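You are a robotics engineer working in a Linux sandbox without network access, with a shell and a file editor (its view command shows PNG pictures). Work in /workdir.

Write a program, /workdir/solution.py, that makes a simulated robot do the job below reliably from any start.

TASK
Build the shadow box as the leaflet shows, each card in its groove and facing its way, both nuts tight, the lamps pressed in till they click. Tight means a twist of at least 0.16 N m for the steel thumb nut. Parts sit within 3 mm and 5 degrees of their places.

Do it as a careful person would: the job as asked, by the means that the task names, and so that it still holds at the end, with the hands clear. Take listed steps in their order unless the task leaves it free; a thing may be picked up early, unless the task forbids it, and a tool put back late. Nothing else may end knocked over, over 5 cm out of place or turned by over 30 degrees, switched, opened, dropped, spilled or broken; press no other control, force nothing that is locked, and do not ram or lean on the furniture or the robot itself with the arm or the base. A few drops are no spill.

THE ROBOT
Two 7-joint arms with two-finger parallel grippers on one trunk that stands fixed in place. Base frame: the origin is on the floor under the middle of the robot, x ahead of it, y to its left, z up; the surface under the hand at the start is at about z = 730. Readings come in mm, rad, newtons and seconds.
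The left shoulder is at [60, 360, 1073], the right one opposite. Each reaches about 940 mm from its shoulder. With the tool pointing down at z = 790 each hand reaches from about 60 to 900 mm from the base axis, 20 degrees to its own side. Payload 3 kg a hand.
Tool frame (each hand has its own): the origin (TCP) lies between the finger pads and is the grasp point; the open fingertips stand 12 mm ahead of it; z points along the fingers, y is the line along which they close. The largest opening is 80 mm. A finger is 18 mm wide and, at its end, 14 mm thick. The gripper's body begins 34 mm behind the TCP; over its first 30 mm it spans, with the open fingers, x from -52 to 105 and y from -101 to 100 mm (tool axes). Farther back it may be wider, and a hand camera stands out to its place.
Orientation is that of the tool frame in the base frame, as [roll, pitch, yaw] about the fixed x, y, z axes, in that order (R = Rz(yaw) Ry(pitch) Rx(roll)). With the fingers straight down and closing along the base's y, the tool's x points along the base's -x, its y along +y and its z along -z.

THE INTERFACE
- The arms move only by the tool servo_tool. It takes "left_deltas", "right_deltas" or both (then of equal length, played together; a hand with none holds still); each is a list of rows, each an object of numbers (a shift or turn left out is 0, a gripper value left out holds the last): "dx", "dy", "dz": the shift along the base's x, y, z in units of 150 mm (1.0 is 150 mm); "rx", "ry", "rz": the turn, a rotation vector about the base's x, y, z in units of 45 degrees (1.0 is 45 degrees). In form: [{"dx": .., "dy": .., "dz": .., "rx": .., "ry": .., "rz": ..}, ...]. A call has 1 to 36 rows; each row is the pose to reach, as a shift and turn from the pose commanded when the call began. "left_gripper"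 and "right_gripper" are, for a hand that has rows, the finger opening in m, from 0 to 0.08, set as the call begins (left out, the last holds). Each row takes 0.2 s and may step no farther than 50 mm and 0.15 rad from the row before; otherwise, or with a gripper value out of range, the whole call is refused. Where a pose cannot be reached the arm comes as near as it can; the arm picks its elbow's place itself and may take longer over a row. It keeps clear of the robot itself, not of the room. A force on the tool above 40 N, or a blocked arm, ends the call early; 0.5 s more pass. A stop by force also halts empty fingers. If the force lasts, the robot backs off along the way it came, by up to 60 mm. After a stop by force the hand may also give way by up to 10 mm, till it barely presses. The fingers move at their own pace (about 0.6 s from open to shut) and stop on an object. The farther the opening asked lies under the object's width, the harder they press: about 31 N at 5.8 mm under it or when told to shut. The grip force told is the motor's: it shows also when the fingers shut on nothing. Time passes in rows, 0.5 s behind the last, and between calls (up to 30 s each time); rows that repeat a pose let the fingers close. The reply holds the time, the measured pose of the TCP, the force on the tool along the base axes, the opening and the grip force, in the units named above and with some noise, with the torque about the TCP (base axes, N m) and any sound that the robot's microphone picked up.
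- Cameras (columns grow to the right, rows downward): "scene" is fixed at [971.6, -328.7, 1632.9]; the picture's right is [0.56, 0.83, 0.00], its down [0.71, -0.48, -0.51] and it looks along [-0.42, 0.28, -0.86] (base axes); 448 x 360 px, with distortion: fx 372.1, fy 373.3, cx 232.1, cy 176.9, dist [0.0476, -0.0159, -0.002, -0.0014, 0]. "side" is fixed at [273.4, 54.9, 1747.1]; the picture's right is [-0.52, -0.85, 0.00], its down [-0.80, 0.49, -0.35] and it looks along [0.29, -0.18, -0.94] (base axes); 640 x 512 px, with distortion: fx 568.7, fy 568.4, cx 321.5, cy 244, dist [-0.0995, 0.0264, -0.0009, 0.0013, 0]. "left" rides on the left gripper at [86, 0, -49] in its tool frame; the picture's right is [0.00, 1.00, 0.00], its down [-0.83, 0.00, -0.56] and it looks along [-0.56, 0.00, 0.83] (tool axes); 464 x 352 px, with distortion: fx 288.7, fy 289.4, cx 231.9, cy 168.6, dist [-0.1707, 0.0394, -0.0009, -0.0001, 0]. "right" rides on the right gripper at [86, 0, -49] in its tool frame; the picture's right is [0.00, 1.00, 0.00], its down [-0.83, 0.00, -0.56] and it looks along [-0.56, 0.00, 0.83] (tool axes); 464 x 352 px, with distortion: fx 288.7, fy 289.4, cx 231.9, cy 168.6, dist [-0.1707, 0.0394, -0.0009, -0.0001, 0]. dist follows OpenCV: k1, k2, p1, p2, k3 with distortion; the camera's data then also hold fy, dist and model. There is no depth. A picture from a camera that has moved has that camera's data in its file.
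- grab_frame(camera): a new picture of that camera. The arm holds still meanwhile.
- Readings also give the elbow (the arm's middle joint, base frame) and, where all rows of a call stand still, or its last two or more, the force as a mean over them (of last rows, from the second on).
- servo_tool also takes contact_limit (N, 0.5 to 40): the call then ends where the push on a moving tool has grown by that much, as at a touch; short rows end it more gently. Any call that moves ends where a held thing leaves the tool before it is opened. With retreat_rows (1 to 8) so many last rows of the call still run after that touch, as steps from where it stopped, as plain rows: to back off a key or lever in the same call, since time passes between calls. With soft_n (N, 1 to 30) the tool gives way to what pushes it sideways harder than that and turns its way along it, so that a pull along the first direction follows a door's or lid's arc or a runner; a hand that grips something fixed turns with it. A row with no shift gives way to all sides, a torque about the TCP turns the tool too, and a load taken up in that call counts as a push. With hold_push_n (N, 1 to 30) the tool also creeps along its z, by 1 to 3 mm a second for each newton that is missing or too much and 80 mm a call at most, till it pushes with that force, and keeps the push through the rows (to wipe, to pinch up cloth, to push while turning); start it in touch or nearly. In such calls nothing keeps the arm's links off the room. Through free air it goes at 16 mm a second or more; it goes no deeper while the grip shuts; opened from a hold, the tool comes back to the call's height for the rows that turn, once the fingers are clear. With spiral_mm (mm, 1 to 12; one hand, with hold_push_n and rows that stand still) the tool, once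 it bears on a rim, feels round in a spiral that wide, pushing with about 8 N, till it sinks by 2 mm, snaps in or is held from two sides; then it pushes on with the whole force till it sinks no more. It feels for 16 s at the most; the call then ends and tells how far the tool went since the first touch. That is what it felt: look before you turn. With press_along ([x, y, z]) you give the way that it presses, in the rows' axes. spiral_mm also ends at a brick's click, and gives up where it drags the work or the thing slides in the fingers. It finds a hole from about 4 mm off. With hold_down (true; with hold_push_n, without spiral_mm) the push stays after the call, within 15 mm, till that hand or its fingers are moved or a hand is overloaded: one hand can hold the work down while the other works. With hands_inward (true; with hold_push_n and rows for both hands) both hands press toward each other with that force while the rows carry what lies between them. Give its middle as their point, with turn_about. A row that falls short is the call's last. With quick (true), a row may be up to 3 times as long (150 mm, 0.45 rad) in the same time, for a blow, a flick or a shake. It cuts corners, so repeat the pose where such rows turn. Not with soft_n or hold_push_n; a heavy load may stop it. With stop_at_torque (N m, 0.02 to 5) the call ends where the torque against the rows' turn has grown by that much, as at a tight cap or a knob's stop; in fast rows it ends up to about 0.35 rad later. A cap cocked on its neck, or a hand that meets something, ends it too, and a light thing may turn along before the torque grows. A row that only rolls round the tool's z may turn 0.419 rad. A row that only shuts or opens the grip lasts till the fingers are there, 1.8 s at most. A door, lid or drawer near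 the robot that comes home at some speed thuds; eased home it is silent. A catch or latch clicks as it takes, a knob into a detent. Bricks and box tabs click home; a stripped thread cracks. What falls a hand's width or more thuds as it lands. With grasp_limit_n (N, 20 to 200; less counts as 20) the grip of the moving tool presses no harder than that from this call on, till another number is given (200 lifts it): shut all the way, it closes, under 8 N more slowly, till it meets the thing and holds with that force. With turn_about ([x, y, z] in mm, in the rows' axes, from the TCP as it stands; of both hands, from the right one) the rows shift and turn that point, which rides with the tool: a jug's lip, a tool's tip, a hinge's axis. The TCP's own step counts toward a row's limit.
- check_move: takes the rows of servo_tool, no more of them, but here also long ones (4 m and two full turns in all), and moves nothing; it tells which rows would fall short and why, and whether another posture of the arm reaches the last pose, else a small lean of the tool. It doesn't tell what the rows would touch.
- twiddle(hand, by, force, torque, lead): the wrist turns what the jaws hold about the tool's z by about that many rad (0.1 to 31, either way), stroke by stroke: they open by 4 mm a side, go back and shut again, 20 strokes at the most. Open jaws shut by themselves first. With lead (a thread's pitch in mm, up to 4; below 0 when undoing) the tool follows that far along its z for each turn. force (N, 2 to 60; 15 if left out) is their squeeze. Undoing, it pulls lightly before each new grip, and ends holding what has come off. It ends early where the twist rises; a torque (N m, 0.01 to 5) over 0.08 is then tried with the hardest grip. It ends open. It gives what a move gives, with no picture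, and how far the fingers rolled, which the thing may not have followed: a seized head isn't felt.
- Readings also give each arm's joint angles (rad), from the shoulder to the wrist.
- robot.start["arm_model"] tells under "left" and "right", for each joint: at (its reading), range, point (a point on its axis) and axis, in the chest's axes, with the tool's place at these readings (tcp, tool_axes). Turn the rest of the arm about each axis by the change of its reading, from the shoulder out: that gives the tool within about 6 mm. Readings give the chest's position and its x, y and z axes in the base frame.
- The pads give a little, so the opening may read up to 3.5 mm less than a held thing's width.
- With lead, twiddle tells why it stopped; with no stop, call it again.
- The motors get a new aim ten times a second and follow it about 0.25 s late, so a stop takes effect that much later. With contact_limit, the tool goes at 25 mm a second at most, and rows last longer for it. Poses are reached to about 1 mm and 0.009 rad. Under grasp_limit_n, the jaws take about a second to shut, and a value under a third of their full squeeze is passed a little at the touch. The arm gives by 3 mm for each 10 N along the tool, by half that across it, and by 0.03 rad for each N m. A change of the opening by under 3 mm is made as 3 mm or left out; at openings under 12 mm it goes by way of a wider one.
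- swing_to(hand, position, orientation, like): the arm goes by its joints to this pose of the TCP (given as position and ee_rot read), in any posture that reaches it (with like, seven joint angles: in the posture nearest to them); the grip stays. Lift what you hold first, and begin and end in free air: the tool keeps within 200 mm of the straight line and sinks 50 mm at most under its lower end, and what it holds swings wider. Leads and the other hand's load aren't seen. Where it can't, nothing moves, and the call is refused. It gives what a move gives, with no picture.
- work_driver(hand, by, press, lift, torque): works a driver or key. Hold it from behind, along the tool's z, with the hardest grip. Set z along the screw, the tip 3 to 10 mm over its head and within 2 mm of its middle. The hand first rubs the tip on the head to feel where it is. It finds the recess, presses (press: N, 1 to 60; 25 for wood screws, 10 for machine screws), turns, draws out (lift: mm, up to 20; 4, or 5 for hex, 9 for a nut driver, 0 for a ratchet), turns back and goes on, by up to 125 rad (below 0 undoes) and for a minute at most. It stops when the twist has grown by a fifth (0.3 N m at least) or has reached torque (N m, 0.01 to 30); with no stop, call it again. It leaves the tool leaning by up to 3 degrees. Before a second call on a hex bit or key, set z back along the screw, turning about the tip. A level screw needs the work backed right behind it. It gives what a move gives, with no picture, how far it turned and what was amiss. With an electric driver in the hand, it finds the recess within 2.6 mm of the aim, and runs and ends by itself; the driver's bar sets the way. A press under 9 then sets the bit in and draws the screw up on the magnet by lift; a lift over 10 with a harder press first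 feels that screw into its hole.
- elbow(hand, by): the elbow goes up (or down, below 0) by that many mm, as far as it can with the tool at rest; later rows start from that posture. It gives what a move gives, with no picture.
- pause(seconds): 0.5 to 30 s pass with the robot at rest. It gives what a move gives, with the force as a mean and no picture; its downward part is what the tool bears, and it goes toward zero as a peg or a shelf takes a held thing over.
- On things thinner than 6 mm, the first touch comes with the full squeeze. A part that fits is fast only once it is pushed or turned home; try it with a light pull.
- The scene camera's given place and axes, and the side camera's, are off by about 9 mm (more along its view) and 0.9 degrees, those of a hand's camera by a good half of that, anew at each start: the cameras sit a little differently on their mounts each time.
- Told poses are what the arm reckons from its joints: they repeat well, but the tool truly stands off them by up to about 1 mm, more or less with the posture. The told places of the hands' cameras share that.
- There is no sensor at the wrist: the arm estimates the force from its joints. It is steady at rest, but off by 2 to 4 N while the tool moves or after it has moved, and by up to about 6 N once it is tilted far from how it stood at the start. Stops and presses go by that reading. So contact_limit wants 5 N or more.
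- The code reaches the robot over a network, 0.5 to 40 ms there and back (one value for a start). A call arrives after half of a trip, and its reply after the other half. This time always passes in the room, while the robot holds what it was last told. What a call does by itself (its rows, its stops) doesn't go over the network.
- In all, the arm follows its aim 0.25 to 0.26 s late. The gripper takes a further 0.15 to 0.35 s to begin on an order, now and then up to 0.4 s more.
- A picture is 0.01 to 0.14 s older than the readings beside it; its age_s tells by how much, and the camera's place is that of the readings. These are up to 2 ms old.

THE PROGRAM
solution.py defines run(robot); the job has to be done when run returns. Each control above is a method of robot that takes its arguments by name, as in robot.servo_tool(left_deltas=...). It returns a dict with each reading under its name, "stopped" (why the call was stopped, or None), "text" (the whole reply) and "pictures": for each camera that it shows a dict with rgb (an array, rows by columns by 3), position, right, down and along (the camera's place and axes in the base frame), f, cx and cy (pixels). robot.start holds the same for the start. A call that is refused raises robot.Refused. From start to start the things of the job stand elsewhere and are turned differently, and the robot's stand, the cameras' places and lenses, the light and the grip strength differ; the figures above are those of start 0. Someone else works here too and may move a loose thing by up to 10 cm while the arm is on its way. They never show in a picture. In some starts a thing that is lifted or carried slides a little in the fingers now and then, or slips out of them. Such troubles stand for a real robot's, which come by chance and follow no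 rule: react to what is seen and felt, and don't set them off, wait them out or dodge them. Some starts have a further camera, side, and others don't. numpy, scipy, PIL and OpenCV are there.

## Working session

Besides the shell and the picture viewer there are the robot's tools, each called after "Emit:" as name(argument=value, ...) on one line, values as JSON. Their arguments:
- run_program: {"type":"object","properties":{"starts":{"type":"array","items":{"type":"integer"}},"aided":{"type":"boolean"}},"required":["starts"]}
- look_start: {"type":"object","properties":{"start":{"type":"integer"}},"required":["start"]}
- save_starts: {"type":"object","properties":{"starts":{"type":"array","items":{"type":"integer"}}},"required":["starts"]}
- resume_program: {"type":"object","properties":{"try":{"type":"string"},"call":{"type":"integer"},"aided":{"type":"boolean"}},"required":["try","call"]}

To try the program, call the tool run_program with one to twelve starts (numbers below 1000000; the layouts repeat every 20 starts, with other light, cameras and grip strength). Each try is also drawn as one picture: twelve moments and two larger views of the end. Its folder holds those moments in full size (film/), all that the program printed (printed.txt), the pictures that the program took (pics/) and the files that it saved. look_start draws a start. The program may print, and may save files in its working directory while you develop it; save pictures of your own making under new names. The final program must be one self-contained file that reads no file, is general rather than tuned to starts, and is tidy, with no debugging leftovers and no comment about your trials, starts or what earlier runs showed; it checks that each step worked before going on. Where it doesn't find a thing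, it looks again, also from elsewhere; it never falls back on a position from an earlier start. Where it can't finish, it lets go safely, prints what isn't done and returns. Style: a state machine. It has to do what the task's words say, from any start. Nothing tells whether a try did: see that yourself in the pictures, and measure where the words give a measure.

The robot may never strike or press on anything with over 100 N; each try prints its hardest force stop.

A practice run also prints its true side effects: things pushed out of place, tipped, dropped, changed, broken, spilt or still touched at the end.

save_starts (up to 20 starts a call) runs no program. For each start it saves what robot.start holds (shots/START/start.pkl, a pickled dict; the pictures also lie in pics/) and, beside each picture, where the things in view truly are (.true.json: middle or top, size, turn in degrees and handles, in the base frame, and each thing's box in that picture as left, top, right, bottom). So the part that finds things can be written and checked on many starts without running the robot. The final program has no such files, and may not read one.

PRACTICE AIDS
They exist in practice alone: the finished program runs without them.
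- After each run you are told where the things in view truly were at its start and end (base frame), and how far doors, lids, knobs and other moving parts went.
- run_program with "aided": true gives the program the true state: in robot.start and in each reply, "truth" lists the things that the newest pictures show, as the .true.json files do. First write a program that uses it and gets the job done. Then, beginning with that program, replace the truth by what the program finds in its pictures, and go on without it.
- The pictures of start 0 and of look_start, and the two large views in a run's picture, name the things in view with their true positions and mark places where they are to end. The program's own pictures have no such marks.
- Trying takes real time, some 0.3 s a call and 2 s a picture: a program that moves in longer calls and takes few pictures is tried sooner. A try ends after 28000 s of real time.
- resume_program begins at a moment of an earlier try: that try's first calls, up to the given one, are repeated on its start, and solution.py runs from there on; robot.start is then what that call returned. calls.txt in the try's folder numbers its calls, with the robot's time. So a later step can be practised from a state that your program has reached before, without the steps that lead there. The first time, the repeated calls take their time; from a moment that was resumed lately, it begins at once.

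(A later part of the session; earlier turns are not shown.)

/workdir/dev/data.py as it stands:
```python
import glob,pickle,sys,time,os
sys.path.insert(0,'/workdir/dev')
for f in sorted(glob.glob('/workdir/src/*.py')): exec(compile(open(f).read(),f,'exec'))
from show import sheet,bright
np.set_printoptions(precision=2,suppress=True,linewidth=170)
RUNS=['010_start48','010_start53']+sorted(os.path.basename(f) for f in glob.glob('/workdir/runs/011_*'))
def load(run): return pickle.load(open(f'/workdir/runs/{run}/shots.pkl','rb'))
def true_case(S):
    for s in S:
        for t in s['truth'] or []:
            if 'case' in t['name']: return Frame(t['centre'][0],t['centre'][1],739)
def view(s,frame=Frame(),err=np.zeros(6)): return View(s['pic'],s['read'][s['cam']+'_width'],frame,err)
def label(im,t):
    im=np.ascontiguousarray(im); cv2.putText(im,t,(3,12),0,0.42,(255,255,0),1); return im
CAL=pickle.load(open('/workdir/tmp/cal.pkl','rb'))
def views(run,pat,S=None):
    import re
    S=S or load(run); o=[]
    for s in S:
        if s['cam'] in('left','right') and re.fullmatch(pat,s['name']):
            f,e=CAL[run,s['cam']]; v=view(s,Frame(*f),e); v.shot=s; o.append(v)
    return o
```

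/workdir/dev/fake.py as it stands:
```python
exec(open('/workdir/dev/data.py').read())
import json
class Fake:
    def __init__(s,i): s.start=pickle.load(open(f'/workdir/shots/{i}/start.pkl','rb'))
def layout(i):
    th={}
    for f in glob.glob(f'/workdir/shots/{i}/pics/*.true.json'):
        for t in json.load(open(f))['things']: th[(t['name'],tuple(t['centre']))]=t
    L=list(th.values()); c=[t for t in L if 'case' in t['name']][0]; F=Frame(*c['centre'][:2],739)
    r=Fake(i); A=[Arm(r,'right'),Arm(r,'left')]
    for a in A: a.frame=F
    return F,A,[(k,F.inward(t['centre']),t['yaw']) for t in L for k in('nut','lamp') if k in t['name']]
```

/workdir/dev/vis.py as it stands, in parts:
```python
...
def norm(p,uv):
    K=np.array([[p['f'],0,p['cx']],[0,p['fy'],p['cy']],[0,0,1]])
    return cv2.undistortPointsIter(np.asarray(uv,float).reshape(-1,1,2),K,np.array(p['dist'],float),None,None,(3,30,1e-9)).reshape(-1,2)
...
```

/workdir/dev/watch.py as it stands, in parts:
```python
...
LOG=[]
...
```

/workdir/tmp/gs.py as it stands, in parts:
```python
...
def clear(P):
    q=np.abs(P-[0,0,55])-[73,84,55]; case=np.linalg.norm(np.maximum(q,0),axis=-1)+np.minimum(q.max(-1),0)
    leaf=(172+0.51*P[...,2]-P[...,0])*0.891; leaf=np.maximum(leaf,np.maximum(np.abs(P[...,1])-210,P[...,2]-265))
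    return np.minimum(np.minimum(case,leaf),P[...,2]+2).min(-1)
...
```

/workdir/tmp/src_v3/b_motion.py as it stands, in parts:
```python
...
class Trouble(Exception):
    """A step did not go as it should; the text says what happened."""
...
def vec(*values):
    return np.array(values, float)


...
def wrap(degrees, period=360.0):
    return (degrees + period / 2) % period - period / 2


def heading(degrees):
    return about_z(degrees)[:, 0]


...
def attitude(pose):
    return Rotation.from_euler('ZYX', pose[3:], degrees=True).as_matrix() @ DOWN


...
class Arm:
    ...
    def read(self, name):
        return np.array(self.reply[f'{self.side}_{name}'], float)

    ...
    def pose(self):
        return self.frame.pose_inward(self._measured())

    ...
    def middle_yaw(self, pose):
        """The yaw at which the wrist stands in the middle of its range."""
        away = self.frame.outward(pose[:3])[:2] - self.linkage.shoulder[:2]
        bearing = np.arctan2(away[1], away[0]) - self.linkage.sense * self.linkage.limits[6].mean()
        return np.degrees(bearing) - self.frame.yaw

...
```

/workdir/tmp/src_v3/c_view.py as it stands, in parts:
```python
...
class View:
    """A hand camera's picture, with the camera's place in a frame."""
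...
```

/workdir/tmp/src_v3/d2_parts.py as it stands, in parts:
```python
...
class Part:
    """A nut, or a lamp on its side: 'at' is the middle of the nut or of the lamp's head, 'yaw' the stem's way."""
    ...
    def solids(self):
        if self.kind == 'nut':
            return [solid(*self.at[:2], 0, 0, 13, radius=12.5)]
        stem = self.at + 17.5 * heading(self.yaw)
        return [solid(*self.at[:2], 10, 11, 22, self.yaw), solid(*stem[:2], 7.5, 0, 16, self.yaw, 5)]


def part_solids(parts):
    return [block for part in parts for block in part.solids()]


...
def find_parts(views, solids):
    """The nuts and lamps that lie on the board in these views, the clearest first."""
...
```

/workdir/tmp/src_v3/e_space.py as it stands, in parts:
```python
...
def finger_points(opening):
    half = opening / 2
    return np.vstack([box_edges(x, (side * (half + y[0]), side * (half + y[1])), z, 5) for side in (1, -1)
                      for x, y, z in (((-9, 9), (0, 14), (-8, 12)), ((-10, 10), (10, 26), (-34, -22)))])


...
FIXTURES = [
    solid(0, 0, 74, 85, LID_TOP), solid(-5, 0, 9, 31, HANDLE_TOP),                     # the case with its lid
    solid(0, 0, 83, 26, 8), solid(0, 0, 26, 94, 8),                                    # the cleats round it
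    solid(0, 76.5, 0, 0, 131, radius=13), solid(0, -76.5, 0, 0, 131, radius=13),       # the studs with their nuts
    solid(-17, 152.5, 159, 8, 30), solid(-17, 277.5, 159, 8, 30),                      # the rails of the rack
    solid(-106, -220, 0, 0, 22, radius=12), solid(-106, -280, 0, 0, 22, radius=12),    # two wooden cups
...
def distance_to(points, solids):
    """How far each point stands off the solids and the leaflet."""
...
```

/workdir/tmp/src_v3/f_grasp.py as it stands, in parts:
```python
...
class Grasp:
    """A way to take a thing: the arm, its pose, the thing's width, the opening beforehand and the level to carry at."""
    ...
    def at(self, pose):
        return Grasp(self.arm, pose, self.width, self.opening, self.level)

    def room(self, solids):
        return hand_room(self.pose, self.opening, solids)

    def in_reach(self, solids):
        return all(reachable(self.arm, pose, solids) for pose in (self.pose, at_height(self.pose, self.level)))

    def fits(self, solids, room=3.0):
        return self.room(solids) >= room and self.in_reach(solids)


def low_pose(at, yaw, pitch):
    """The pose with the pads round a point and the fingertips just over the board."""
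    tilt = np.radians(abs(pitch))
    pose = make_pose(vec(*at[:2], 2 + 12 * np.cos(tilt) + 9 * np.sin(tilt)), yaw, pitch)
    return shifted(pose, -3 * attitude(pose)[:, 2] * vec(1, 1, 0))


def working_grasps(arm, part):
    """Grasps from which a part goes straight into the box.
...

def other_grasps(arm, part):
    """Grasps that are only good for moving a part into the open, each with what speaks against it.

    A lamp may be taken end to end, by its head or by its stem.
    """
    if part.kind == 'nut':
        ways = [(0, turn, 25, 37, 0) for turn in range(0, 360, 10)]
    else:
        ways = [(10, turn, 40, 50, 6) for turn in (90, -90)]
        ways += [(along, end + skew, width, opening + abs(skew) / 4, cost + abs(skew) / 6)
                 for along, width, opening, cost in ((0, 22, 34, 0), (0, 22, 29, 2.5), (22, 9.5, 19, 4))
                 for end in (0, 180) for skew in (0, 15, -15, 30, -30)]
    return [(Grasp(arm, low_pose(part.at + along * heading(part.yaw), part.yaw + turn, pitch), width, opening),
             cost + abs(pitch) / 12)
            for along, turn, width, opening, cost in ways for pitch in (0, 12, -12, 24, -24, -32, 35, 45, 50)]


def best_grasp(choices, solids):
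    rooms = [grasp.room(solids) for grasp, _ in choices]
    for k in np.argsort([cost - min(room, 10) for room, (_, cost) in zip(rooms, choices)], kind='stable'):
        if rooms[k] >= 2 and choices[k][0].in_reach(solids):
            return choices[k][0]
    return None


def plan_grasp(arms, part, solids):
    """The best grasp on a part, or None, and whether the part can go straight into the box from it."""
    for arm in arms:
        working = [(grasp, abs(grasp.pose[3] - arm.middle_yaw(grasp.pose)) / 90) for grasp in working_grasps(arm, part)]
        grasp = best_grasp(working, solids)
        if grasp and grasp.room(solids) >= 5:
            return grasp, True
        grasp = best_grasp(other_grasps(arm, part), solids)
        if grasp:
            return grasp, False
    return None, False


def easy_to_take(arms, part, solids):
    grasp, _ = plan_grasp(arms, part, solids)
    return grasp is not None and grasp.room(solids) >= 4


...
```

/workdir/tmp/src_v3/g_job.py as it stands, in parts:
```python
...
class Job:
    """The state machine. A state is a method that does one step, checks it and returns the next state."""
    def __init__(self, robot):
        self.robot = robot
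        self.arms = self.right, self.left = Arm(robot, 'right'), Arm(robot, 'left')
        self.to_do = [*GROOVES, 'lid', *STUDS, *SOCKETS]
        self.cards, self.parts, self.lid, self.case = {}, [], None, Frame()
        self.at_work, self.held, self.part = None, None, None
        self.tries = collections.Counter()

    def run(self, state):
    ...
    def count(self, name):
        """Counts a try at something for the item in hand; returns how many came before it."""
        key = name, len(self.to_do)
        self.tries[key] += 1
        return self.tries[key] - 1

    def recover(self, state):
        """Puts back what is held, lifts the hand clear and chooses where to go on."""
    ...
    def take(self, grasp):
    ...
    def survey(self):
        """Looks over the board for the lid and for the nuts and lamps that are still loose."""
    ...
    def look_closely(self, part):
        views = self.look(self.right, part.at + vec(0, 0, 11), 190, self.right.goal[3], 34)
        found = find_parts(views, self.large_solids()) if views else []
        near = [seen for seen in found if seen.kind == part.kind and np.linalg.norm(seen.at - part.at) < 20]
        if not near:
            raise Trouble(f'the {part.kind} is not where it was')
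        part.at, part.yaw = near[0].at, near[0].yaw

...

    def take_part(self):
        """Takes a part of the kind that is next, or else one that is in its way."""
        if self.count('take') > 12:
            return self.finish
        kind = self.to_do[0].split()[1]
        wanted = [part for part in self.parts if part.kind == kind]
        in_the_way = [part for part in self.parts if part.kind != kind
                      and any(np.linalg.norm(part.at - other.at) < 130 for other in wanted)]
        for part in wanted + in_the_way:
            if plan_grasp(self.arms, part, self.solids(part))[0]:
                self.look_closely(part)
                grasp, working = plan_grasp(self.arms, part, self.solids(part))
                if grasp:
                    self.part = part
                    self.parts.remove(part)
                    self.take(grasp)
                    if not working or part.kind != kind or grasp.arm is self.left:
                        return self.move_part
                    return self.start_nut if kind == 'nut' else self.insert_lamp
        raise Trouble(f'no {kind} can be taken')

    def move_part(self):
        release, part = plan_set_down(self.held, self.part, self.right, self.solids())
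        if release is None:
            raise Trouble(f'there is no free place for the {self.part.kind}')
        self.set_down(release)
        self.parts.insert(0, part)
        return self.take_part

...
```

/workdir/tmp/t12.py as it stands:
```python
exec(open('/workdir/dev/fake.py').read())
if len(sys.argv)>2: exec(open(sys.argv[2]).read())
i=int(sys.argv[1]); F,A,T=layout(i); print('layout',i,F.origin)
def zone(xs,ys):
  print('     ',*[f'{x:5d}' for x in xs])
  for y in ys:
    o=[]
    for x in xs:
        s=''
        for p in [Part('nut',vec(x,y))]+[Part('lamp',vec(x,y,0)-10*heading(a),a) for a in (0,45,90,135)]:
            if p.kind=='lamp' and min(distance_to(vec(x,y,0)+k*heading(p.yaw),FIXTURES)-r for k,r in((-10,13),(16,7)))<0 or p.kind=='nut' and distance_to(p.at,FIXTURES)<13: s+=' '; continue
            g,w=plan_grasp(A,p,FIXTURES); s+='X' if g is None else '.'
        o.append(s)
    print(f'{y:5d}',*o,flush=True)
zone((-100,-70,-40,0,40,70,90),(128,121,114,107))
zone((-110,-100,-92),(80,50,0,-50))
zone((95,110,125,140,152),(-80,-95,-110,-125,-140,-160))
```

View /workdir/tmp/a.png

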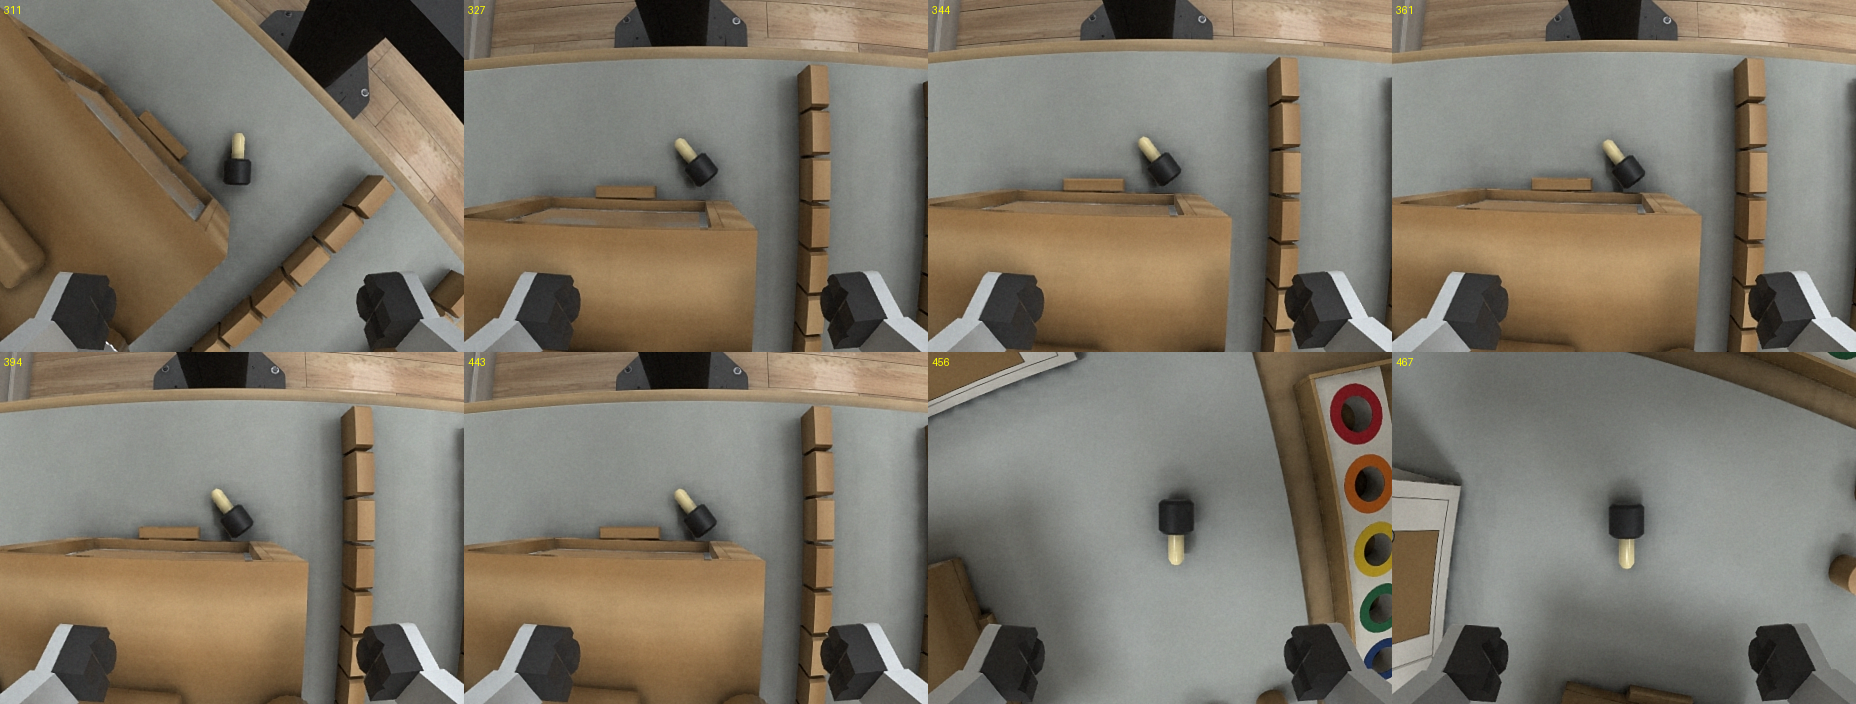

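```bash
cd /workdir; python3 - <<'E'
exec(open('/workdir/dev/fake.py').read())
import json
from PIL import Image
F,A,T=layout(6)
for n in (311,327,344,361,394,443):
    d=json.load(open(f'/workdir/runs/020_start206/pics/{n}_right.json')); d['rgb']=np.array(Image.open(f'/workdir/runs/020_start206/pics/{n}_right.png').convert('RGB'))
    v=View(d,80,F); P=find_parts([v],FIXTURES)
    for p in P:
        g,w=plan_grasp(A,p,FIXTURES)
        own=g and distance_to(finger_points(g.opening)@attitude(g.pose).T+g.pose[:3],p.solids()).min()
        print(n,p.kind,p.at,round(p.yaw),g and (g.arm.side,g.pose,g.width,g.opening,round(g.room(FIXTURES),1),round(own,1)))
E
grep -B3 -A12 "TROUBLE" runs/016_start106/states.txt | cut -c1-170 | head -40
```

```text
311 lamp [-101.5   64.     0. ] -136 ('right', array([-119.48,   47.76,   16.61,  208.5 ,   50.  ,    0.  ]), 9.5, 22.75, np.float64(7.9), np.float64(-3.2))
327 lamp [-97.  62.   0.] -140 ('right', array([-115.94,   46.89,   16.61,  205.  ,   50.  ,    0.  ]), 9.5, 22.75, np.float64(9.1), np.float64(-3.2))
344 lamp [-91.5  57.5   0. ] -141 ('right', array([-110.7 ,   42.72,   16.61,  204.  ,   50.  ,    0.  ]), 9.5, 22.75, np.float64(6.3), np.float64(-3.2))
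361 lamp [-89.   54.5   0. ] -141 ('right', array([-108.37,   40.3 ,   16.61,  189.  ,   50.  ,    0.  ]), 9.5, 26.5, np.float64(6.9), np.float64(-5.6))
394 lamp [-87.75  55.25   0.  ] -142 ('right', array([-107.33,   40.98,   16.61,  202.5 ,   50.  ,    0.  ]), 9.5, 22.75, np.float64(4.3), np.float64(-3.2))
443 lamp [-88.75  58.     0.  ] -142 ('right', array([-108.07,   43.39,   16.61,  203.5 ,   50.  ,    0.  ]), 9.5, 22.75, np.float64(4.3), np.float64(-3.2))
      305 servo r t900.8 [373.9, 44.6, 924.0] w23.2 F[-2.8, -3.0, 1.4]  
      306 servo r t902.9 [369.7, 40.6, 784.9] w23.2 F[-2.7, -3.5, 2.6]  
      307 servo r t904.8 [369.7, 40.9, 761.0] w23.2 F[-2.3, -3.7, 4.1]  stopped in row 6 (right hand): the force on the tool changed by as much as was asked; the commande
   > TROUBLE take_part the fingers met something on their way down
      308 servo r t906.1 [368.9, 40.7, 923.9] w23.2 F[-2.8, -3.8, 0.1]  
308 t906 real2315 survey ['right lamp']
      309 servo r t910.8 [608.3, 37.1, 980.8] w80.0 F[-2.4, -1.7, 1.3]  
      311 servo r t912.8 [555.4, -162.8, 979.8] w80.0 F[-1.4, -1.5, 2.2]  
      313 servo r t916.1 [418.4, -214.7, 980.3] w80.0 F[-0.6, 0.9, 0.7]  
      315 servo r t918.0 [398.7, -5.3, 980.2] w80.0 F[-1.8, -1.6, 2.0]  
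      317 servo r t919.8 [509.3, 124.4, 980.7] w80.0 F[-0.8, -1.7, 2.6]  
   > parts 5 [('lamp', -97.5, 60.8, -138, 0.75)]
318 t920 real2333 take_part ['right lamp']
      319 servo r t922.7 [432.4, 55.3, 901.5] w80.0 F[-3.1, -0.6, 1.2]  
   > parts 1 [('lamp', -98.0, 61.2, -138, 0.8)]
   > take right [-116.3   45.3   16.6  207.5   50.     0. ] w 9.5 o 22.75 room 6.4
```

```bash
cd /workdir; python3 - <<'E'
def edit(p,*pairs):
    s=open(p).read()
    for a,b in pairs:
        assert s.count(a)==1,(p,a,s.count(a))
        s=s.replace(a,b)
    open(p,'w').write(s)
s=open('src/f_grasp.py').read()
old=s[s.index("def other_grasps"):s.index("def best_grasp")]
new='''def other_grasps(arm, part):
    """Grasps that are only good for moving a part into the open, each with what speaks against it.

    A lamp may be taken end to end, by its head or by its stem.
    """
    if part.kind == 'nut':
        ways = [(0, turn, 25, 37, 0) for turn in range(0, 360, 10)]
    else:
        ways = [(10, turn, 40, 50, 6) for turn in (90, -90)]
        ways += [(along, end + skew, width, opening + abs(skew) / 4, cost + abs(skew) / 6)
                 for along, width, opening, cost in ((0, 22, 34, 0), (0, 22, 29, 2.5), (6, 22, 31, 3), (22, 9.5, 19, 4),
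                                                     (22, 9.5, 29, 4.5), (27, 9.5, 19, 6))
                 for end in (0, 180) for skew in (0, 15, -15, 30, -30)]
    choices = [(Grasp(arm, low_pose(part.at + along * heading(part.yaw), part.yaw + turn, pitch), width, opening),
                cost + abs(pitch) / 12)
               for along, turn, width, opening, cost in ways for pitch in (0, 12, -12, 24, -24, -32, 35, 45, 50)]
    return [(grasp, cost) for grasp, cost in choices if grasp.straddles(part)]


'''
edit('src/f_grasp.py',(old,new),
('''    def in_reach(self, solids):
''','''    def straddles(self, part):
        """Whether the open fingers come down beside a part without touching it."""
        fingers = finger_points(self.opening) @ attitude(self.pose).T + self.pose[:3]
        return distance_to(fingers, part.solids()).min() > 1.5

    def in_reach(self, solids):
'''))
E
cat > tmp/t13.py <<'E'
exec(open('/workdir/dev/fake.py').read())
import re
seen={}
for f in sorted(glob.glob('/workdir/runs/01[68]_start*/states.txt')):
    n=int(re.search(r'start(\d+)',f)[1])%20
    l=[l for l in open(f) if '> parts' in l][0]
    seen.setdefault(n,[(k,float(x),float(y),float(a)) for k,x,y,a in re.findall(r"'(\w+)', ([-\d.]+), ([-\d.]+), ([-\d.]+)",l)])
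rng=np.random.default_rng(0)
for i in sorted(seen)[int(sys.argv[1])::2]:
    F,A,T=layout(i)
    for n,(k,x,y,a) in enumerate(seen[i]):
        if x>80: continue
        others=[Part(q[0],vec(*q[1:3]),q[3]) for m,q in enumerate(seen[i]) if m!=n and (k=='nut' or q[0]=='lamp')]
        solids=FIXTURES+part_solids(others); o=[]; tight=False
        for t in range(3):
            p=Part(k,vec(x,y)+(t>0)*rng.normal(0,1,2),a+(t>0)*rng.normal(0,3))
            g,w=plan_grasp(A,p,solids)
            if g is None: o.append('NONE'); tight=True; continue
            along=(g.pose[:3]-p.at)@heading(p.yaw)
            o.append(f"{g.arm.side[0]}{'*' if w else ''} skew{wrap(g.pose[3]-p.yaw):.0f} p{g.pose[4]:.0f} a{along:.0f} w{g.width} o{g.opening:.0f} r{g.room(solids):.0f}")
            tight|=g.room(solids)<6 or g.width==9.5
            if not tight: break
        if tight: print(i,k,x,y,a,' | '.join(o),flush=True)
E
python3 tmp/t13.py 0 > tmp/o0.txt 2>&1 & python3 tmp/t13.py 1 > tmp/o1.txt 2>&1; wait; cat tmp/o0.txt tmp/o1.txt
```

```text
2 lamp -75.0 -268.2 138.0 r skew30 p-12 a-1 w22 o42 r5 | r skew30 p-12 a-1 w22 o42 r5 | r skew30 p-12 a-1 w22 o42 r7
6 lamp -100.5 63.0 -138.0 r skew-15 p50 a24 w9.5 o33 r9 | r skew-15 p50 a24 w9.5 o33 r6 | r skew-15 p50 a24 w9.5 o33 r7
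8 lamp -136.2 -271.2 102.0 r skew-15 p12 a23 w9.5 o33 r7 | r skew0 p12 a28 w9.5 o19 r9 | r skew-15 p12 a23 w9.5 o33 r7
10 lamp -68.2 -196.5 110.0 r skew0 p0 a22 w9.5 o19 r14 | r skew0 p0 a22 w9.5 o19 r14 | r skew0 p0 a22 w9.5 o19 r14
18 nut -98.6 -82.0 0.0 NONE | NONE | NONE
1 lamp -117.8 -239.8 -115.0 r* skew-180 p45 a-2 w22 o34 r5 | r skew-180 p12 a-1 w22 o34 r6 | r skew-180 p12 a-1 w22 o34 r7
3 lamp -61.8 -241.5 -18.0 r skew0 p0 a27 w9.5 o19 r12 | r skew0 p0 a27 w9.5 o19 r11 | r skew0 p0 a22 w9.5 o19 r9
7 lamp -151.0 -193.2 -112.0 r skew-180 p0 a22 w9.5 o19 r14 | r skew-180 p0 a22 w9.5 o19 r14 | r skew-180 p0 a22 w9.5 o19 r14
11 nut -117.0 82.7 0.0 r skew110 p24 a-0 w25 o37 r6 | r skew110 p24 a-0 w25 o37 r6 | r skew-150 p50 a-2 w25 o37 r9
17 nut -117.5 -80.8 0.0 r skew50 p-12 a-0 w25 o37 r4 | r skew40 p-12 a-0 w25 o37 r2 | r skew50 p-12 a-0 w25 o37 r3
```

```bash
cd /workdir; python3 - <<'E'
def edit(p,*pairs):
    s=open(p).read()
    for a,b in pairs:
        assert s.count(a)==1,(p,a,s.count(a))
        s=s.replace(a,b)
    open(p,'w').write(s)
s=open('src/f_grasp.py').read()
old=s[s.index("def plan_grasp"):s.index("def easy_to_take")]
new='''def plan_grasp(arms, part, solids, failed=()):
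    """The best grasp on a part, or None, and whether the part can go straight into the box from it.

    A grasp that is like two of the failed poses is left out.
    """
    def best(choices):
        return best_grasp([(grasp, cost) for grasp, cost in choices
                           if sum(np.abs(grasp.pose - pose).max() < 14 for pose in failed) < 2], solids)

    for arm in arms:
        grasp = best((way, abs(way.pose[3] - arm.middle_yaw(way.pose)) / 90) for way in working_grasps(arm, part))
        if grasp and grasp.room(solids) >= 5:
            return grasp, True
        grasp = best(other_grasps(arm, part))
        if grasp:
            return grasp, False
    return None, False


'''
edit('src/f_grasp.py',(old,new))
edit('src/g_job.py',
('''        self.tries = collections.Counter()
''','''        self.tries, self.failed_grasps = collections.Counter(), []
'''),
('''                grasp, working = plan_grasp(self.arms, part, self.solids(part))
                if grasp:
                    self.part = part
                    self.parts.remove(part)
                    self.take(grasp)
                    if not working or part.kind != kind or grasp.arm is self.left:
                        return self.move_part
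                    return self.start_nut if kind == 'nut' else self.insert_lamp
        raise Trouble(f'no {kind} can be taken')
''','''                grasp, working = plan_grasp(self.arms, part, self.solids(part), self.failed_grasps)
                if grasp:
                    self.pick_part(part, grasp)
                    if not working or part.kind != kind or grasp.arm is self.left:
                        return self.move_part
                    return self.start_nut if kind == 'nut' else self.insert_lamp
        self.failed_grasps.clear()
        raise Trouble(f'no {kind} can be taken')
'''),
('''    def take_part(self):
''','''    def pick_part(self, part, grasp):
        self.part = part
        self.parts.remove(part)
        try:
            self.take(grasp)
        except Trouble:
            self.failed_grasps.append(grasp.pose)
            raise
        self.failed_grasps.clear()

    def take_part(self):
'''))
E
./mk.sh; python3 dev/lint.py;  awk 'length>120{print FILENAME": "FNR": "length}' src/*.py; python3 - <<'E'
exec(open('/workdir/dev/fake.py').read())
F,A,T=layout(6); failed=[]
p=Part('lamp',vec(-100.5,63),-138)
for k in range(9):
    t=time.time(); g,w=plan_grasp(A,p,FIXTURES,failed)
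    print(g and (g.arm.side,g.pose,g.width,g.opening,round(g.room(FIXTURES),1)),round(time.time()-t,2))
    if g is None: break
    failed.append(g.pose)
t=time.time(); print(plan_grasp(A,Part('lamp',vec(120,0),0),FIXTURES),time.time()-t)
E
python3 tmp/t12.py 7 > tmp/map7.txt; cat tmp/map7.txt
```

```text
1561 solution.py
attrs not defined set()
('right', array([-118.9 ,   47.24,   16.61,  207.  ,   50.  ,    0.  ]), 9.5, 32.75, np.float64(8.8)) 0.61
('right', array([-118.9 ,   47.24,   16.61,  207.  ,   50.  ,    0.  ]), 9.5, 32.75, np.float64(8.8)) 0.57
('left', array([-118.9 ,   47.24,   16.61, -153.  ,   50.  ,    0.  ]), 9.5, 32.75, np.float64(8.8)) 1.15
('left', array([-118.9 ,   47.24,   16.61, -153.  ,   50.  ,    0.  ]), 9.5, 32.75, np.float64(8.8)) 1.17
None 1.18
(None, False) 1.1014888286590576
layout 7 [538.  -5. 739.]
       -100   -70   -40     0    40    70    90
  128 ..    ..    ..    ..    ..    ..    ..   
  121 ..X.. ..X.. ..X.X ..X.X ..X.X ....X .X..X
  114 ..... ..X.X ..X.X ..    ..X.X ..X.X ..X.X
  107 ..... ..X X ..X   XX    ..  X ..X X ..X.X
       -110  -100   -92
   80 ..... X.X.. X XX 
   50 ...X. X..X. X  X 
    0 ..... .  .       
  -50 ..... ....X .  . 
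         95   110   125   140   152
  -80 X XXX XXXXX XXXXX .X.XX X  X 
  -95 X.XXX ...XX ...XX ...XX X  X 
 -110 ..... ..... ....X ....X X  X 
 -125 ..... ..... ..... ..... .  X 
 -140 ..... ..... ..... ..... .  X 
 -160 ..... ..... ..... ..... .  X 
```

```bash
cd /workdir; cat > tmp/t14.py <<'E'
exec(open('/workdir/dev/fake.py').read())
if len(sys.argv)>1:
    s=open('/workdir/src/f_grasp.py').read()
    s=s.replace("(0, 15, -15, 30, -30)]","(0, 15, -15, 30, -30, 42, -42)]").replace("[(10, turn, 40, 50, 6) for turn in (90, -90)]","[(10, side + skew, 40, 50 + abs(skew) / 4, 6 + abs(skew) / 4) for side in (90, -90) for skew in (0, 18, -18)]")
    exec(s)
F,A,T=layout(6)
for x,y in ((-115,55),(-108,55),(-100,55),(-100,0),(-100,-55),(-30,-112),(50,-108),(115,-115),(-40,115)):
    s=''
    for a in range(-180,180,15):
        p=Part('lamp',vec(x,y,0)-10*heading(a),a)
        if min(distance_to(vec(x,y,0)+k*heading(p.yaw),FIXTURES)-r for k,r in((-10,13),(16,6)))<0: s+=' '; continue
        g,w=plan_grasp(A[:1],p,FIXTURES); s+='X' if g is None else '.'
    print(f'{x:5d}{y:5d}',s,flush=True)
E
python3 tmp/t14.py > tmp/o0.txt 2>&1 & python3 tmp/t14.py 1 > tmp/o1.txt 2>&1; wait; paste tmp/o0.txt tmp/o1.txt
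```

```text
 -115   55 ....XX...........X......	 -115   55 .....X..................
 -108   55 ....XXXX........XXX.....	 -108   55 ....XX.X.........X......
 -100   55 X..XXXXXXXXXX...XXXXXXXX	 -100   55 X..XXXXXXXX.X....XXXXXXX
 -100    0      ....       ....    	 -100    0      ....       ....    
 -100  -55 ........X.......XX..XX..	 -100  -55 ........................
  -30 -112 .XX      XX..XX.   ...X.	  -30 -112 ...      .......   .....
   50 -108 ..XX.......X..X........X	   50 -108 ........................
  115 -115 ....XX..XX......XX..X...	  115 -115 ........................
  -40  115 XXXXX...XXXXXXXXXXXXXXXX	  -40  115 XXXXX....XXXXXXXXXXXXXXX
```

```bash
cd /workdir; python3 - <<'E'
p='src/f_grasp.py'; s=open(p).read()
s=s.replace("(0, 15, -15, 30, -30)]","(0, 15, -15, 30, -30, 42, -42)]").replace("[(10, turn, 40, 50, 6) for turn in (90, -90)]","[(10, side + skew, 40, 50 + abs(skew) / 4, 6 + abs(skew) / 4)\n                for side in (90, -90) for skew in (0, 18, -18)]")
open(p,'w').write(s)
E
cat > dev/ex_skew.py <<'E'

def go(robot):
    robot.states=[]; robot.log=open('states.txt','w'); LOG.append(robot.log); j=Job(robot)
    Job.clear_gap=lambda self: None
    s=j.find_case
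    while s: s=s()
    rng=np.random.default_rng(int(abs(robot.start['left_position'][0])*10))
    out=open('skew.txt','w'); first=True
    for n in range(24):
        line=''
        try:
            lamps=sorted([p for p in j.parts if p.kind=='lamp' and plan_grasp([j.right],p,j.solids(p))[0]],key=lambda p:-distance_to(p.at,j.solids(p)))
            p=lamps[0]; j.look_closely(p); S=j.solids(p)
            if first: g,_=plan_grasp([j.right],p,S)
            else:
                C=[g for g,c in other_grasps(j.right,p)]; w=(22,9.5,40)[n%3]
                C=[g for g in C if g.width==w and (abs(wrap(g.pose[3]-p.yaw,90))>(10 if w==40 else 35) or (w==9.5 and g.pose[4]>=45 and g.opening>28 and abs(wrap(g.pose[3]-p.yaw))<20))]
                rng.shuffle(C); g=next((g for g in C if g.fits(S,6)),None)
                if g is None: continue
            first=False
            along=(g.pose[:3]-p.at)@heading(p.yaw)
            line=f"w{g.width} skew{wrap(g.pose[3]-p.yaw):.0f} p{g.pose[4]:.0f} a{along:.0f} o{g.opening:.0f}"
            j.pick_part(p,g); line+=f' held {j.right.width}'
            j.move_part(); q=j.parts[0]; a,y=q.at.copy(),q.yaw
            j.look_closely(q); line+=f' off {np.linalg.norm(q.at-a):.0f} {wrap(q.yaw-y):.0f}'
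        except Trouble as t:
            line+=f' T {t}'; j.recover(j.take_part); j.survey()
        print(line,file=out,flush=True)
E
./mk.sh dev/spy.py dev/watch.py dev/ex_skew.py; python3 -c "import solution"
```

```text
1706 solution.py
```

Emit:
run_program(starts=[132,135,139])

```text
start 132: the program ran to its end; ended at 599 s after 291 calls; force stops 0; side effects: none; picture: runs/021_start132/film.png
truly, at the start (base frame, mm): clear pane middle [575.0, 210.0, 789.0], turned -90.0 degrees; white scene card middle [467.0, 210.0, 789.0], turned -90.0 degrees; red scene card middle [395.0, 210.0, 789.0], turned -90.0 degrees; green scene card middle [611.0, 210.0, 789.0], turned -90.0 degrees; teal scene card middle [503.0, 210.0, 789.0], turned -90.0 degrees; grey scene card middle [431.0, 210.0, 789.0], turned -90.0 degrees; gold scene card middle [539.0, 210.0, 789.0], turned -90.0 degrees; blue scene card middle [647.0, 210.0, 789.0], turned -90.0 degrees; shadow box lid middle [598.0, -220.0, 751.0], turned -90.0 degrees; steel thumb nut middle [492.0, -226.0, 745.0], turned -96.0 degrees; push-in lamp middle [374.0, -91.0, 750.0], turned 138.0 degrees; steel thumb nut middle [428.0, -143.0, 745.0], turned 111.0 degrees; push-in lamp middle [369.0, -35.0, 750.0], turned -170.0 degrees; shadow box case middle [538.0, -5.0, 803.0], turned -90.0 degrees; shadow box leaflet middle [806.0, -5.0, 872.0], turned -90.0 degrees; shadow box project board middle [627.0, -5.0, 749.0], turned -90.0 degrees
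truly, at the end (base frame, mm): clear pane middle [575.0, 210.0, 789.0], turned -90.0 degrees; white scene card middle [467.0, 210.0, 789.0], turned -90.0 degrees; red scene card middle [395.0, 210.0, 789.0], turned -90.0 degrees; green scene card middle [611.0, 210.0, 789.0], turned -90.0 degrees; teal scene card middle [503.0, 210.0, 789.0], turned -90.0 degrees; grey scene card middle [431.0, 210.0, 789.0], turned -90.0 degrees; gold scene card middle [539.0, 210.0, 789.0], turned -90.0 degrees; blue scene card middle [647.0, 210.0, 789.0], turned -90.0 degrees; shadow box lid middle [598.0, -220.0, 751.0], turned -90.0 degrees; steel thumb nut middle [492.0, -226.0, 745.0], turned -96.0 degrees; push-in lamp middle [383.0, -211.0, 750.0], turned 15.0 degrees; steel thumb nut middle [428.0, -143.0, 745.0], turned 111.0 degrees; push-in lamp middle [387.0, -89.0, 750.0], turned 26.0 degrees; shadow box case middle [538.0, -5.0, 803.0], turned -90.0 degrees; shadow box project board middle [627.0, -5.0, 749.0], turned -90.0 degrees; gift tray middle [517.0, -495.0, 742.0], turned -90.0 degrees

start 135: the program ran to its end; ended at 556 s after 274 calls; force stops 0; side effects: none; picture: runs/021_start135/film.png
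truly, at the start (base frame, mm): clear pane middle [625.0, 310.0, 789.0], turned -90.0 degrees; white scene card middle [517.0, 310.0, 789.0], turned -90.0 degrees; red scene card middle [445.0, 310.0, 789.0], turned -90.0 degrees; green scene card middle [661.0, 310.0, 789.0], turned -90.0 degrees; teal scene card middle [553.0, 310.0, 789.0], turned -90.0 degrees; grey scene card middle [481.0, 310.0, 789.0], turned -90.0 degrees; gold scene card middle [589.0, 310.0, 789.0], turned -90.0 degrees; blue scene card middle [697.0, 310.0, 789.0], turned -90.0 degrees; shadow box lid middle [648.0, -120.0, 751.0], turned -90.0 degrees; steel thumb nut middle [423.0, -33.0, 745.0], turned -179.0 degrees; push-in lamp middle [543.0, -173.0, 750.0], turned 168.0 degrees; steel thumb nut middle [695.0, 64.0, 745.0], turned 31.0 degrees; push-in lamp middle [423.0, 98.0, 750.0], turned -112.0 degrees; shadow box case middle [588.0, 95.0, 803.0], turned -90.0 degrees; shadow box project board middle [677.0, 95.0, 749.0], turned -90.0 degrees; shadow box leaflet middle [856.0, 95.0, 872.0], turned -90.0 degrees
truly, at the end (base frame, mm): clear pane middle [625.0, 310.0, 789.0], turned -90.0 degrees; white scene card middle [517.0, 310.0, 789.0], turned -90.0 degrees; red scene card middle [445.0, 310.0, 789.0], turned -90.0 degrees; green scene card middle [661.0, 310.0, 789.0], turned -90.0 degrees; teal scene card middle [553.0, 310.0, 789.0], turned -90.0 degrees; grey scene card middle [481.0, 310.0, 789.0], turned -90.0 degrees; gold scene card middle [589.0, 310.0, 789.0], turned -90.0 degrees; blue scene card middle [697.0, 310.0, 789.0], turned -90.0 degrees; shadow box lid middle [648.0, -120.0, 751.0], turned -90.0 degrees; steel thumb nut middle [423.0, -33.0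, 745.0], turned -179.0 degrees; push-in lamp middle [544.0, -171.0, 750.0], turned 82.0 degrees; steel thumb nut middle [695.0, 64.0, 745.0], turned 30.0 degrees; push-in lamp middle [436.0, -128.0, 750.0], turned -149.0 degrees; shadow box case middle [588.0, 95.0, 803.0], turned -90.0 degrees; gift tray middle [567.0, -395.0, 742.0], turned -90.0 degrees; shadow box project board middle [677.0, 95.0, 749.0], turned -90.0 degrees

start 139: the program ran to its end; ended at 590 s after 299 calls; force stops 0; side effects: none; picture: runs/021_start139/film.png
truly, at the start (base frame, mm): clear pane middle [625.0, 210.0, 789.0], turned -90.0 degrees; white scene card middle [517.0, 210.0, 789.0], turned -90.0 degrees; red scene card middle [445.0, 210.0, 789.0], turned -90.0 degrees; green scene card middle [661.0, 210.0, 789.0], turned -90.0 degrees; teal scene card middle [553.0, 210.0, 789.0], turned -90.0 degrees; grey scene card middle [481.0, 210.0, 789.0], turned -90.0 degrees; gold scene card middle [589.0, 210.0, 789.0], turned -90.0 degrees; blue scene card middle [697.0, 210.0, 789.0], turned -90.0 degrees; shadow box lid middle [648.0, -220.0, 751.0], turned -90.0 degrees; steel thumb nut middle [417.0, 23.0, 745.0], turned 139.0 degrees; push-in lamp middle [447.0, -170.0, 750.0], turned -118.0 degrees; steel thumb nut middle [446.0, -290.0, 745.0], turned 123.0 degrees; push-in lamp middle [464.0, -56.0, 750.0], turned 65.0 degrees; orange peg stamp middle [754.0, -362.0, 758.0], turned -90.0 degrees; shadow box case middle [588.0, -5.0, 803.0], turned -90.0 degrees; shadow box leaflet middle [856.0, -5.0, 872.0], turned -90.0 degrees
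truly, at the end (base frame, mm): clear pane middle [625.0, 210.0, 789.0], turned -90.0 degrees; white scene card middle [517.0, 210.0, 789.0], turned -90.0 degrees; red scene card middle [445.0, 210.0, 789.0], turned -90.0 degrees; green scene card middle [661.0, 210.0, 789.0], turned -90.0 degrees; teal scene card middle [553.0, 210.0, 789.0], turned -90.0 degrees; grey scene card middle [481.0, 210.0, 789.0], turned -90.0 degrees; gold scene card middle [589.0, 210.0, 789.0], turned -90.0 degrees; blue scene card middle [697.0, 210.0, 789.0], turned -90.0 degrees; shadow box lid middle [648.0, -220.0, 751.0], turned -90.0 degrees; steel thumb nut middle [417.0, 23.0, 745.0], turned 139.0 degrees; push-in lamp middle [448.0, -110.0, 750.0], turned 1.0 degrees; steel thumb nut middle [446.0, -290.0, 745.0], turned 123.0 degrees; push-in lamp middle [521.0, -189.0, 750.0], turned 19.0 degrees; shadow box case middle [588.0, -5.0, 803.0], turned -90.0 degrees; shadow box project board middle [677.0, -5.0, 749.0], turned -90.0 degrees; gift tray middle [567.0, -495.0, 742.0], turned -90.0 degrees
```

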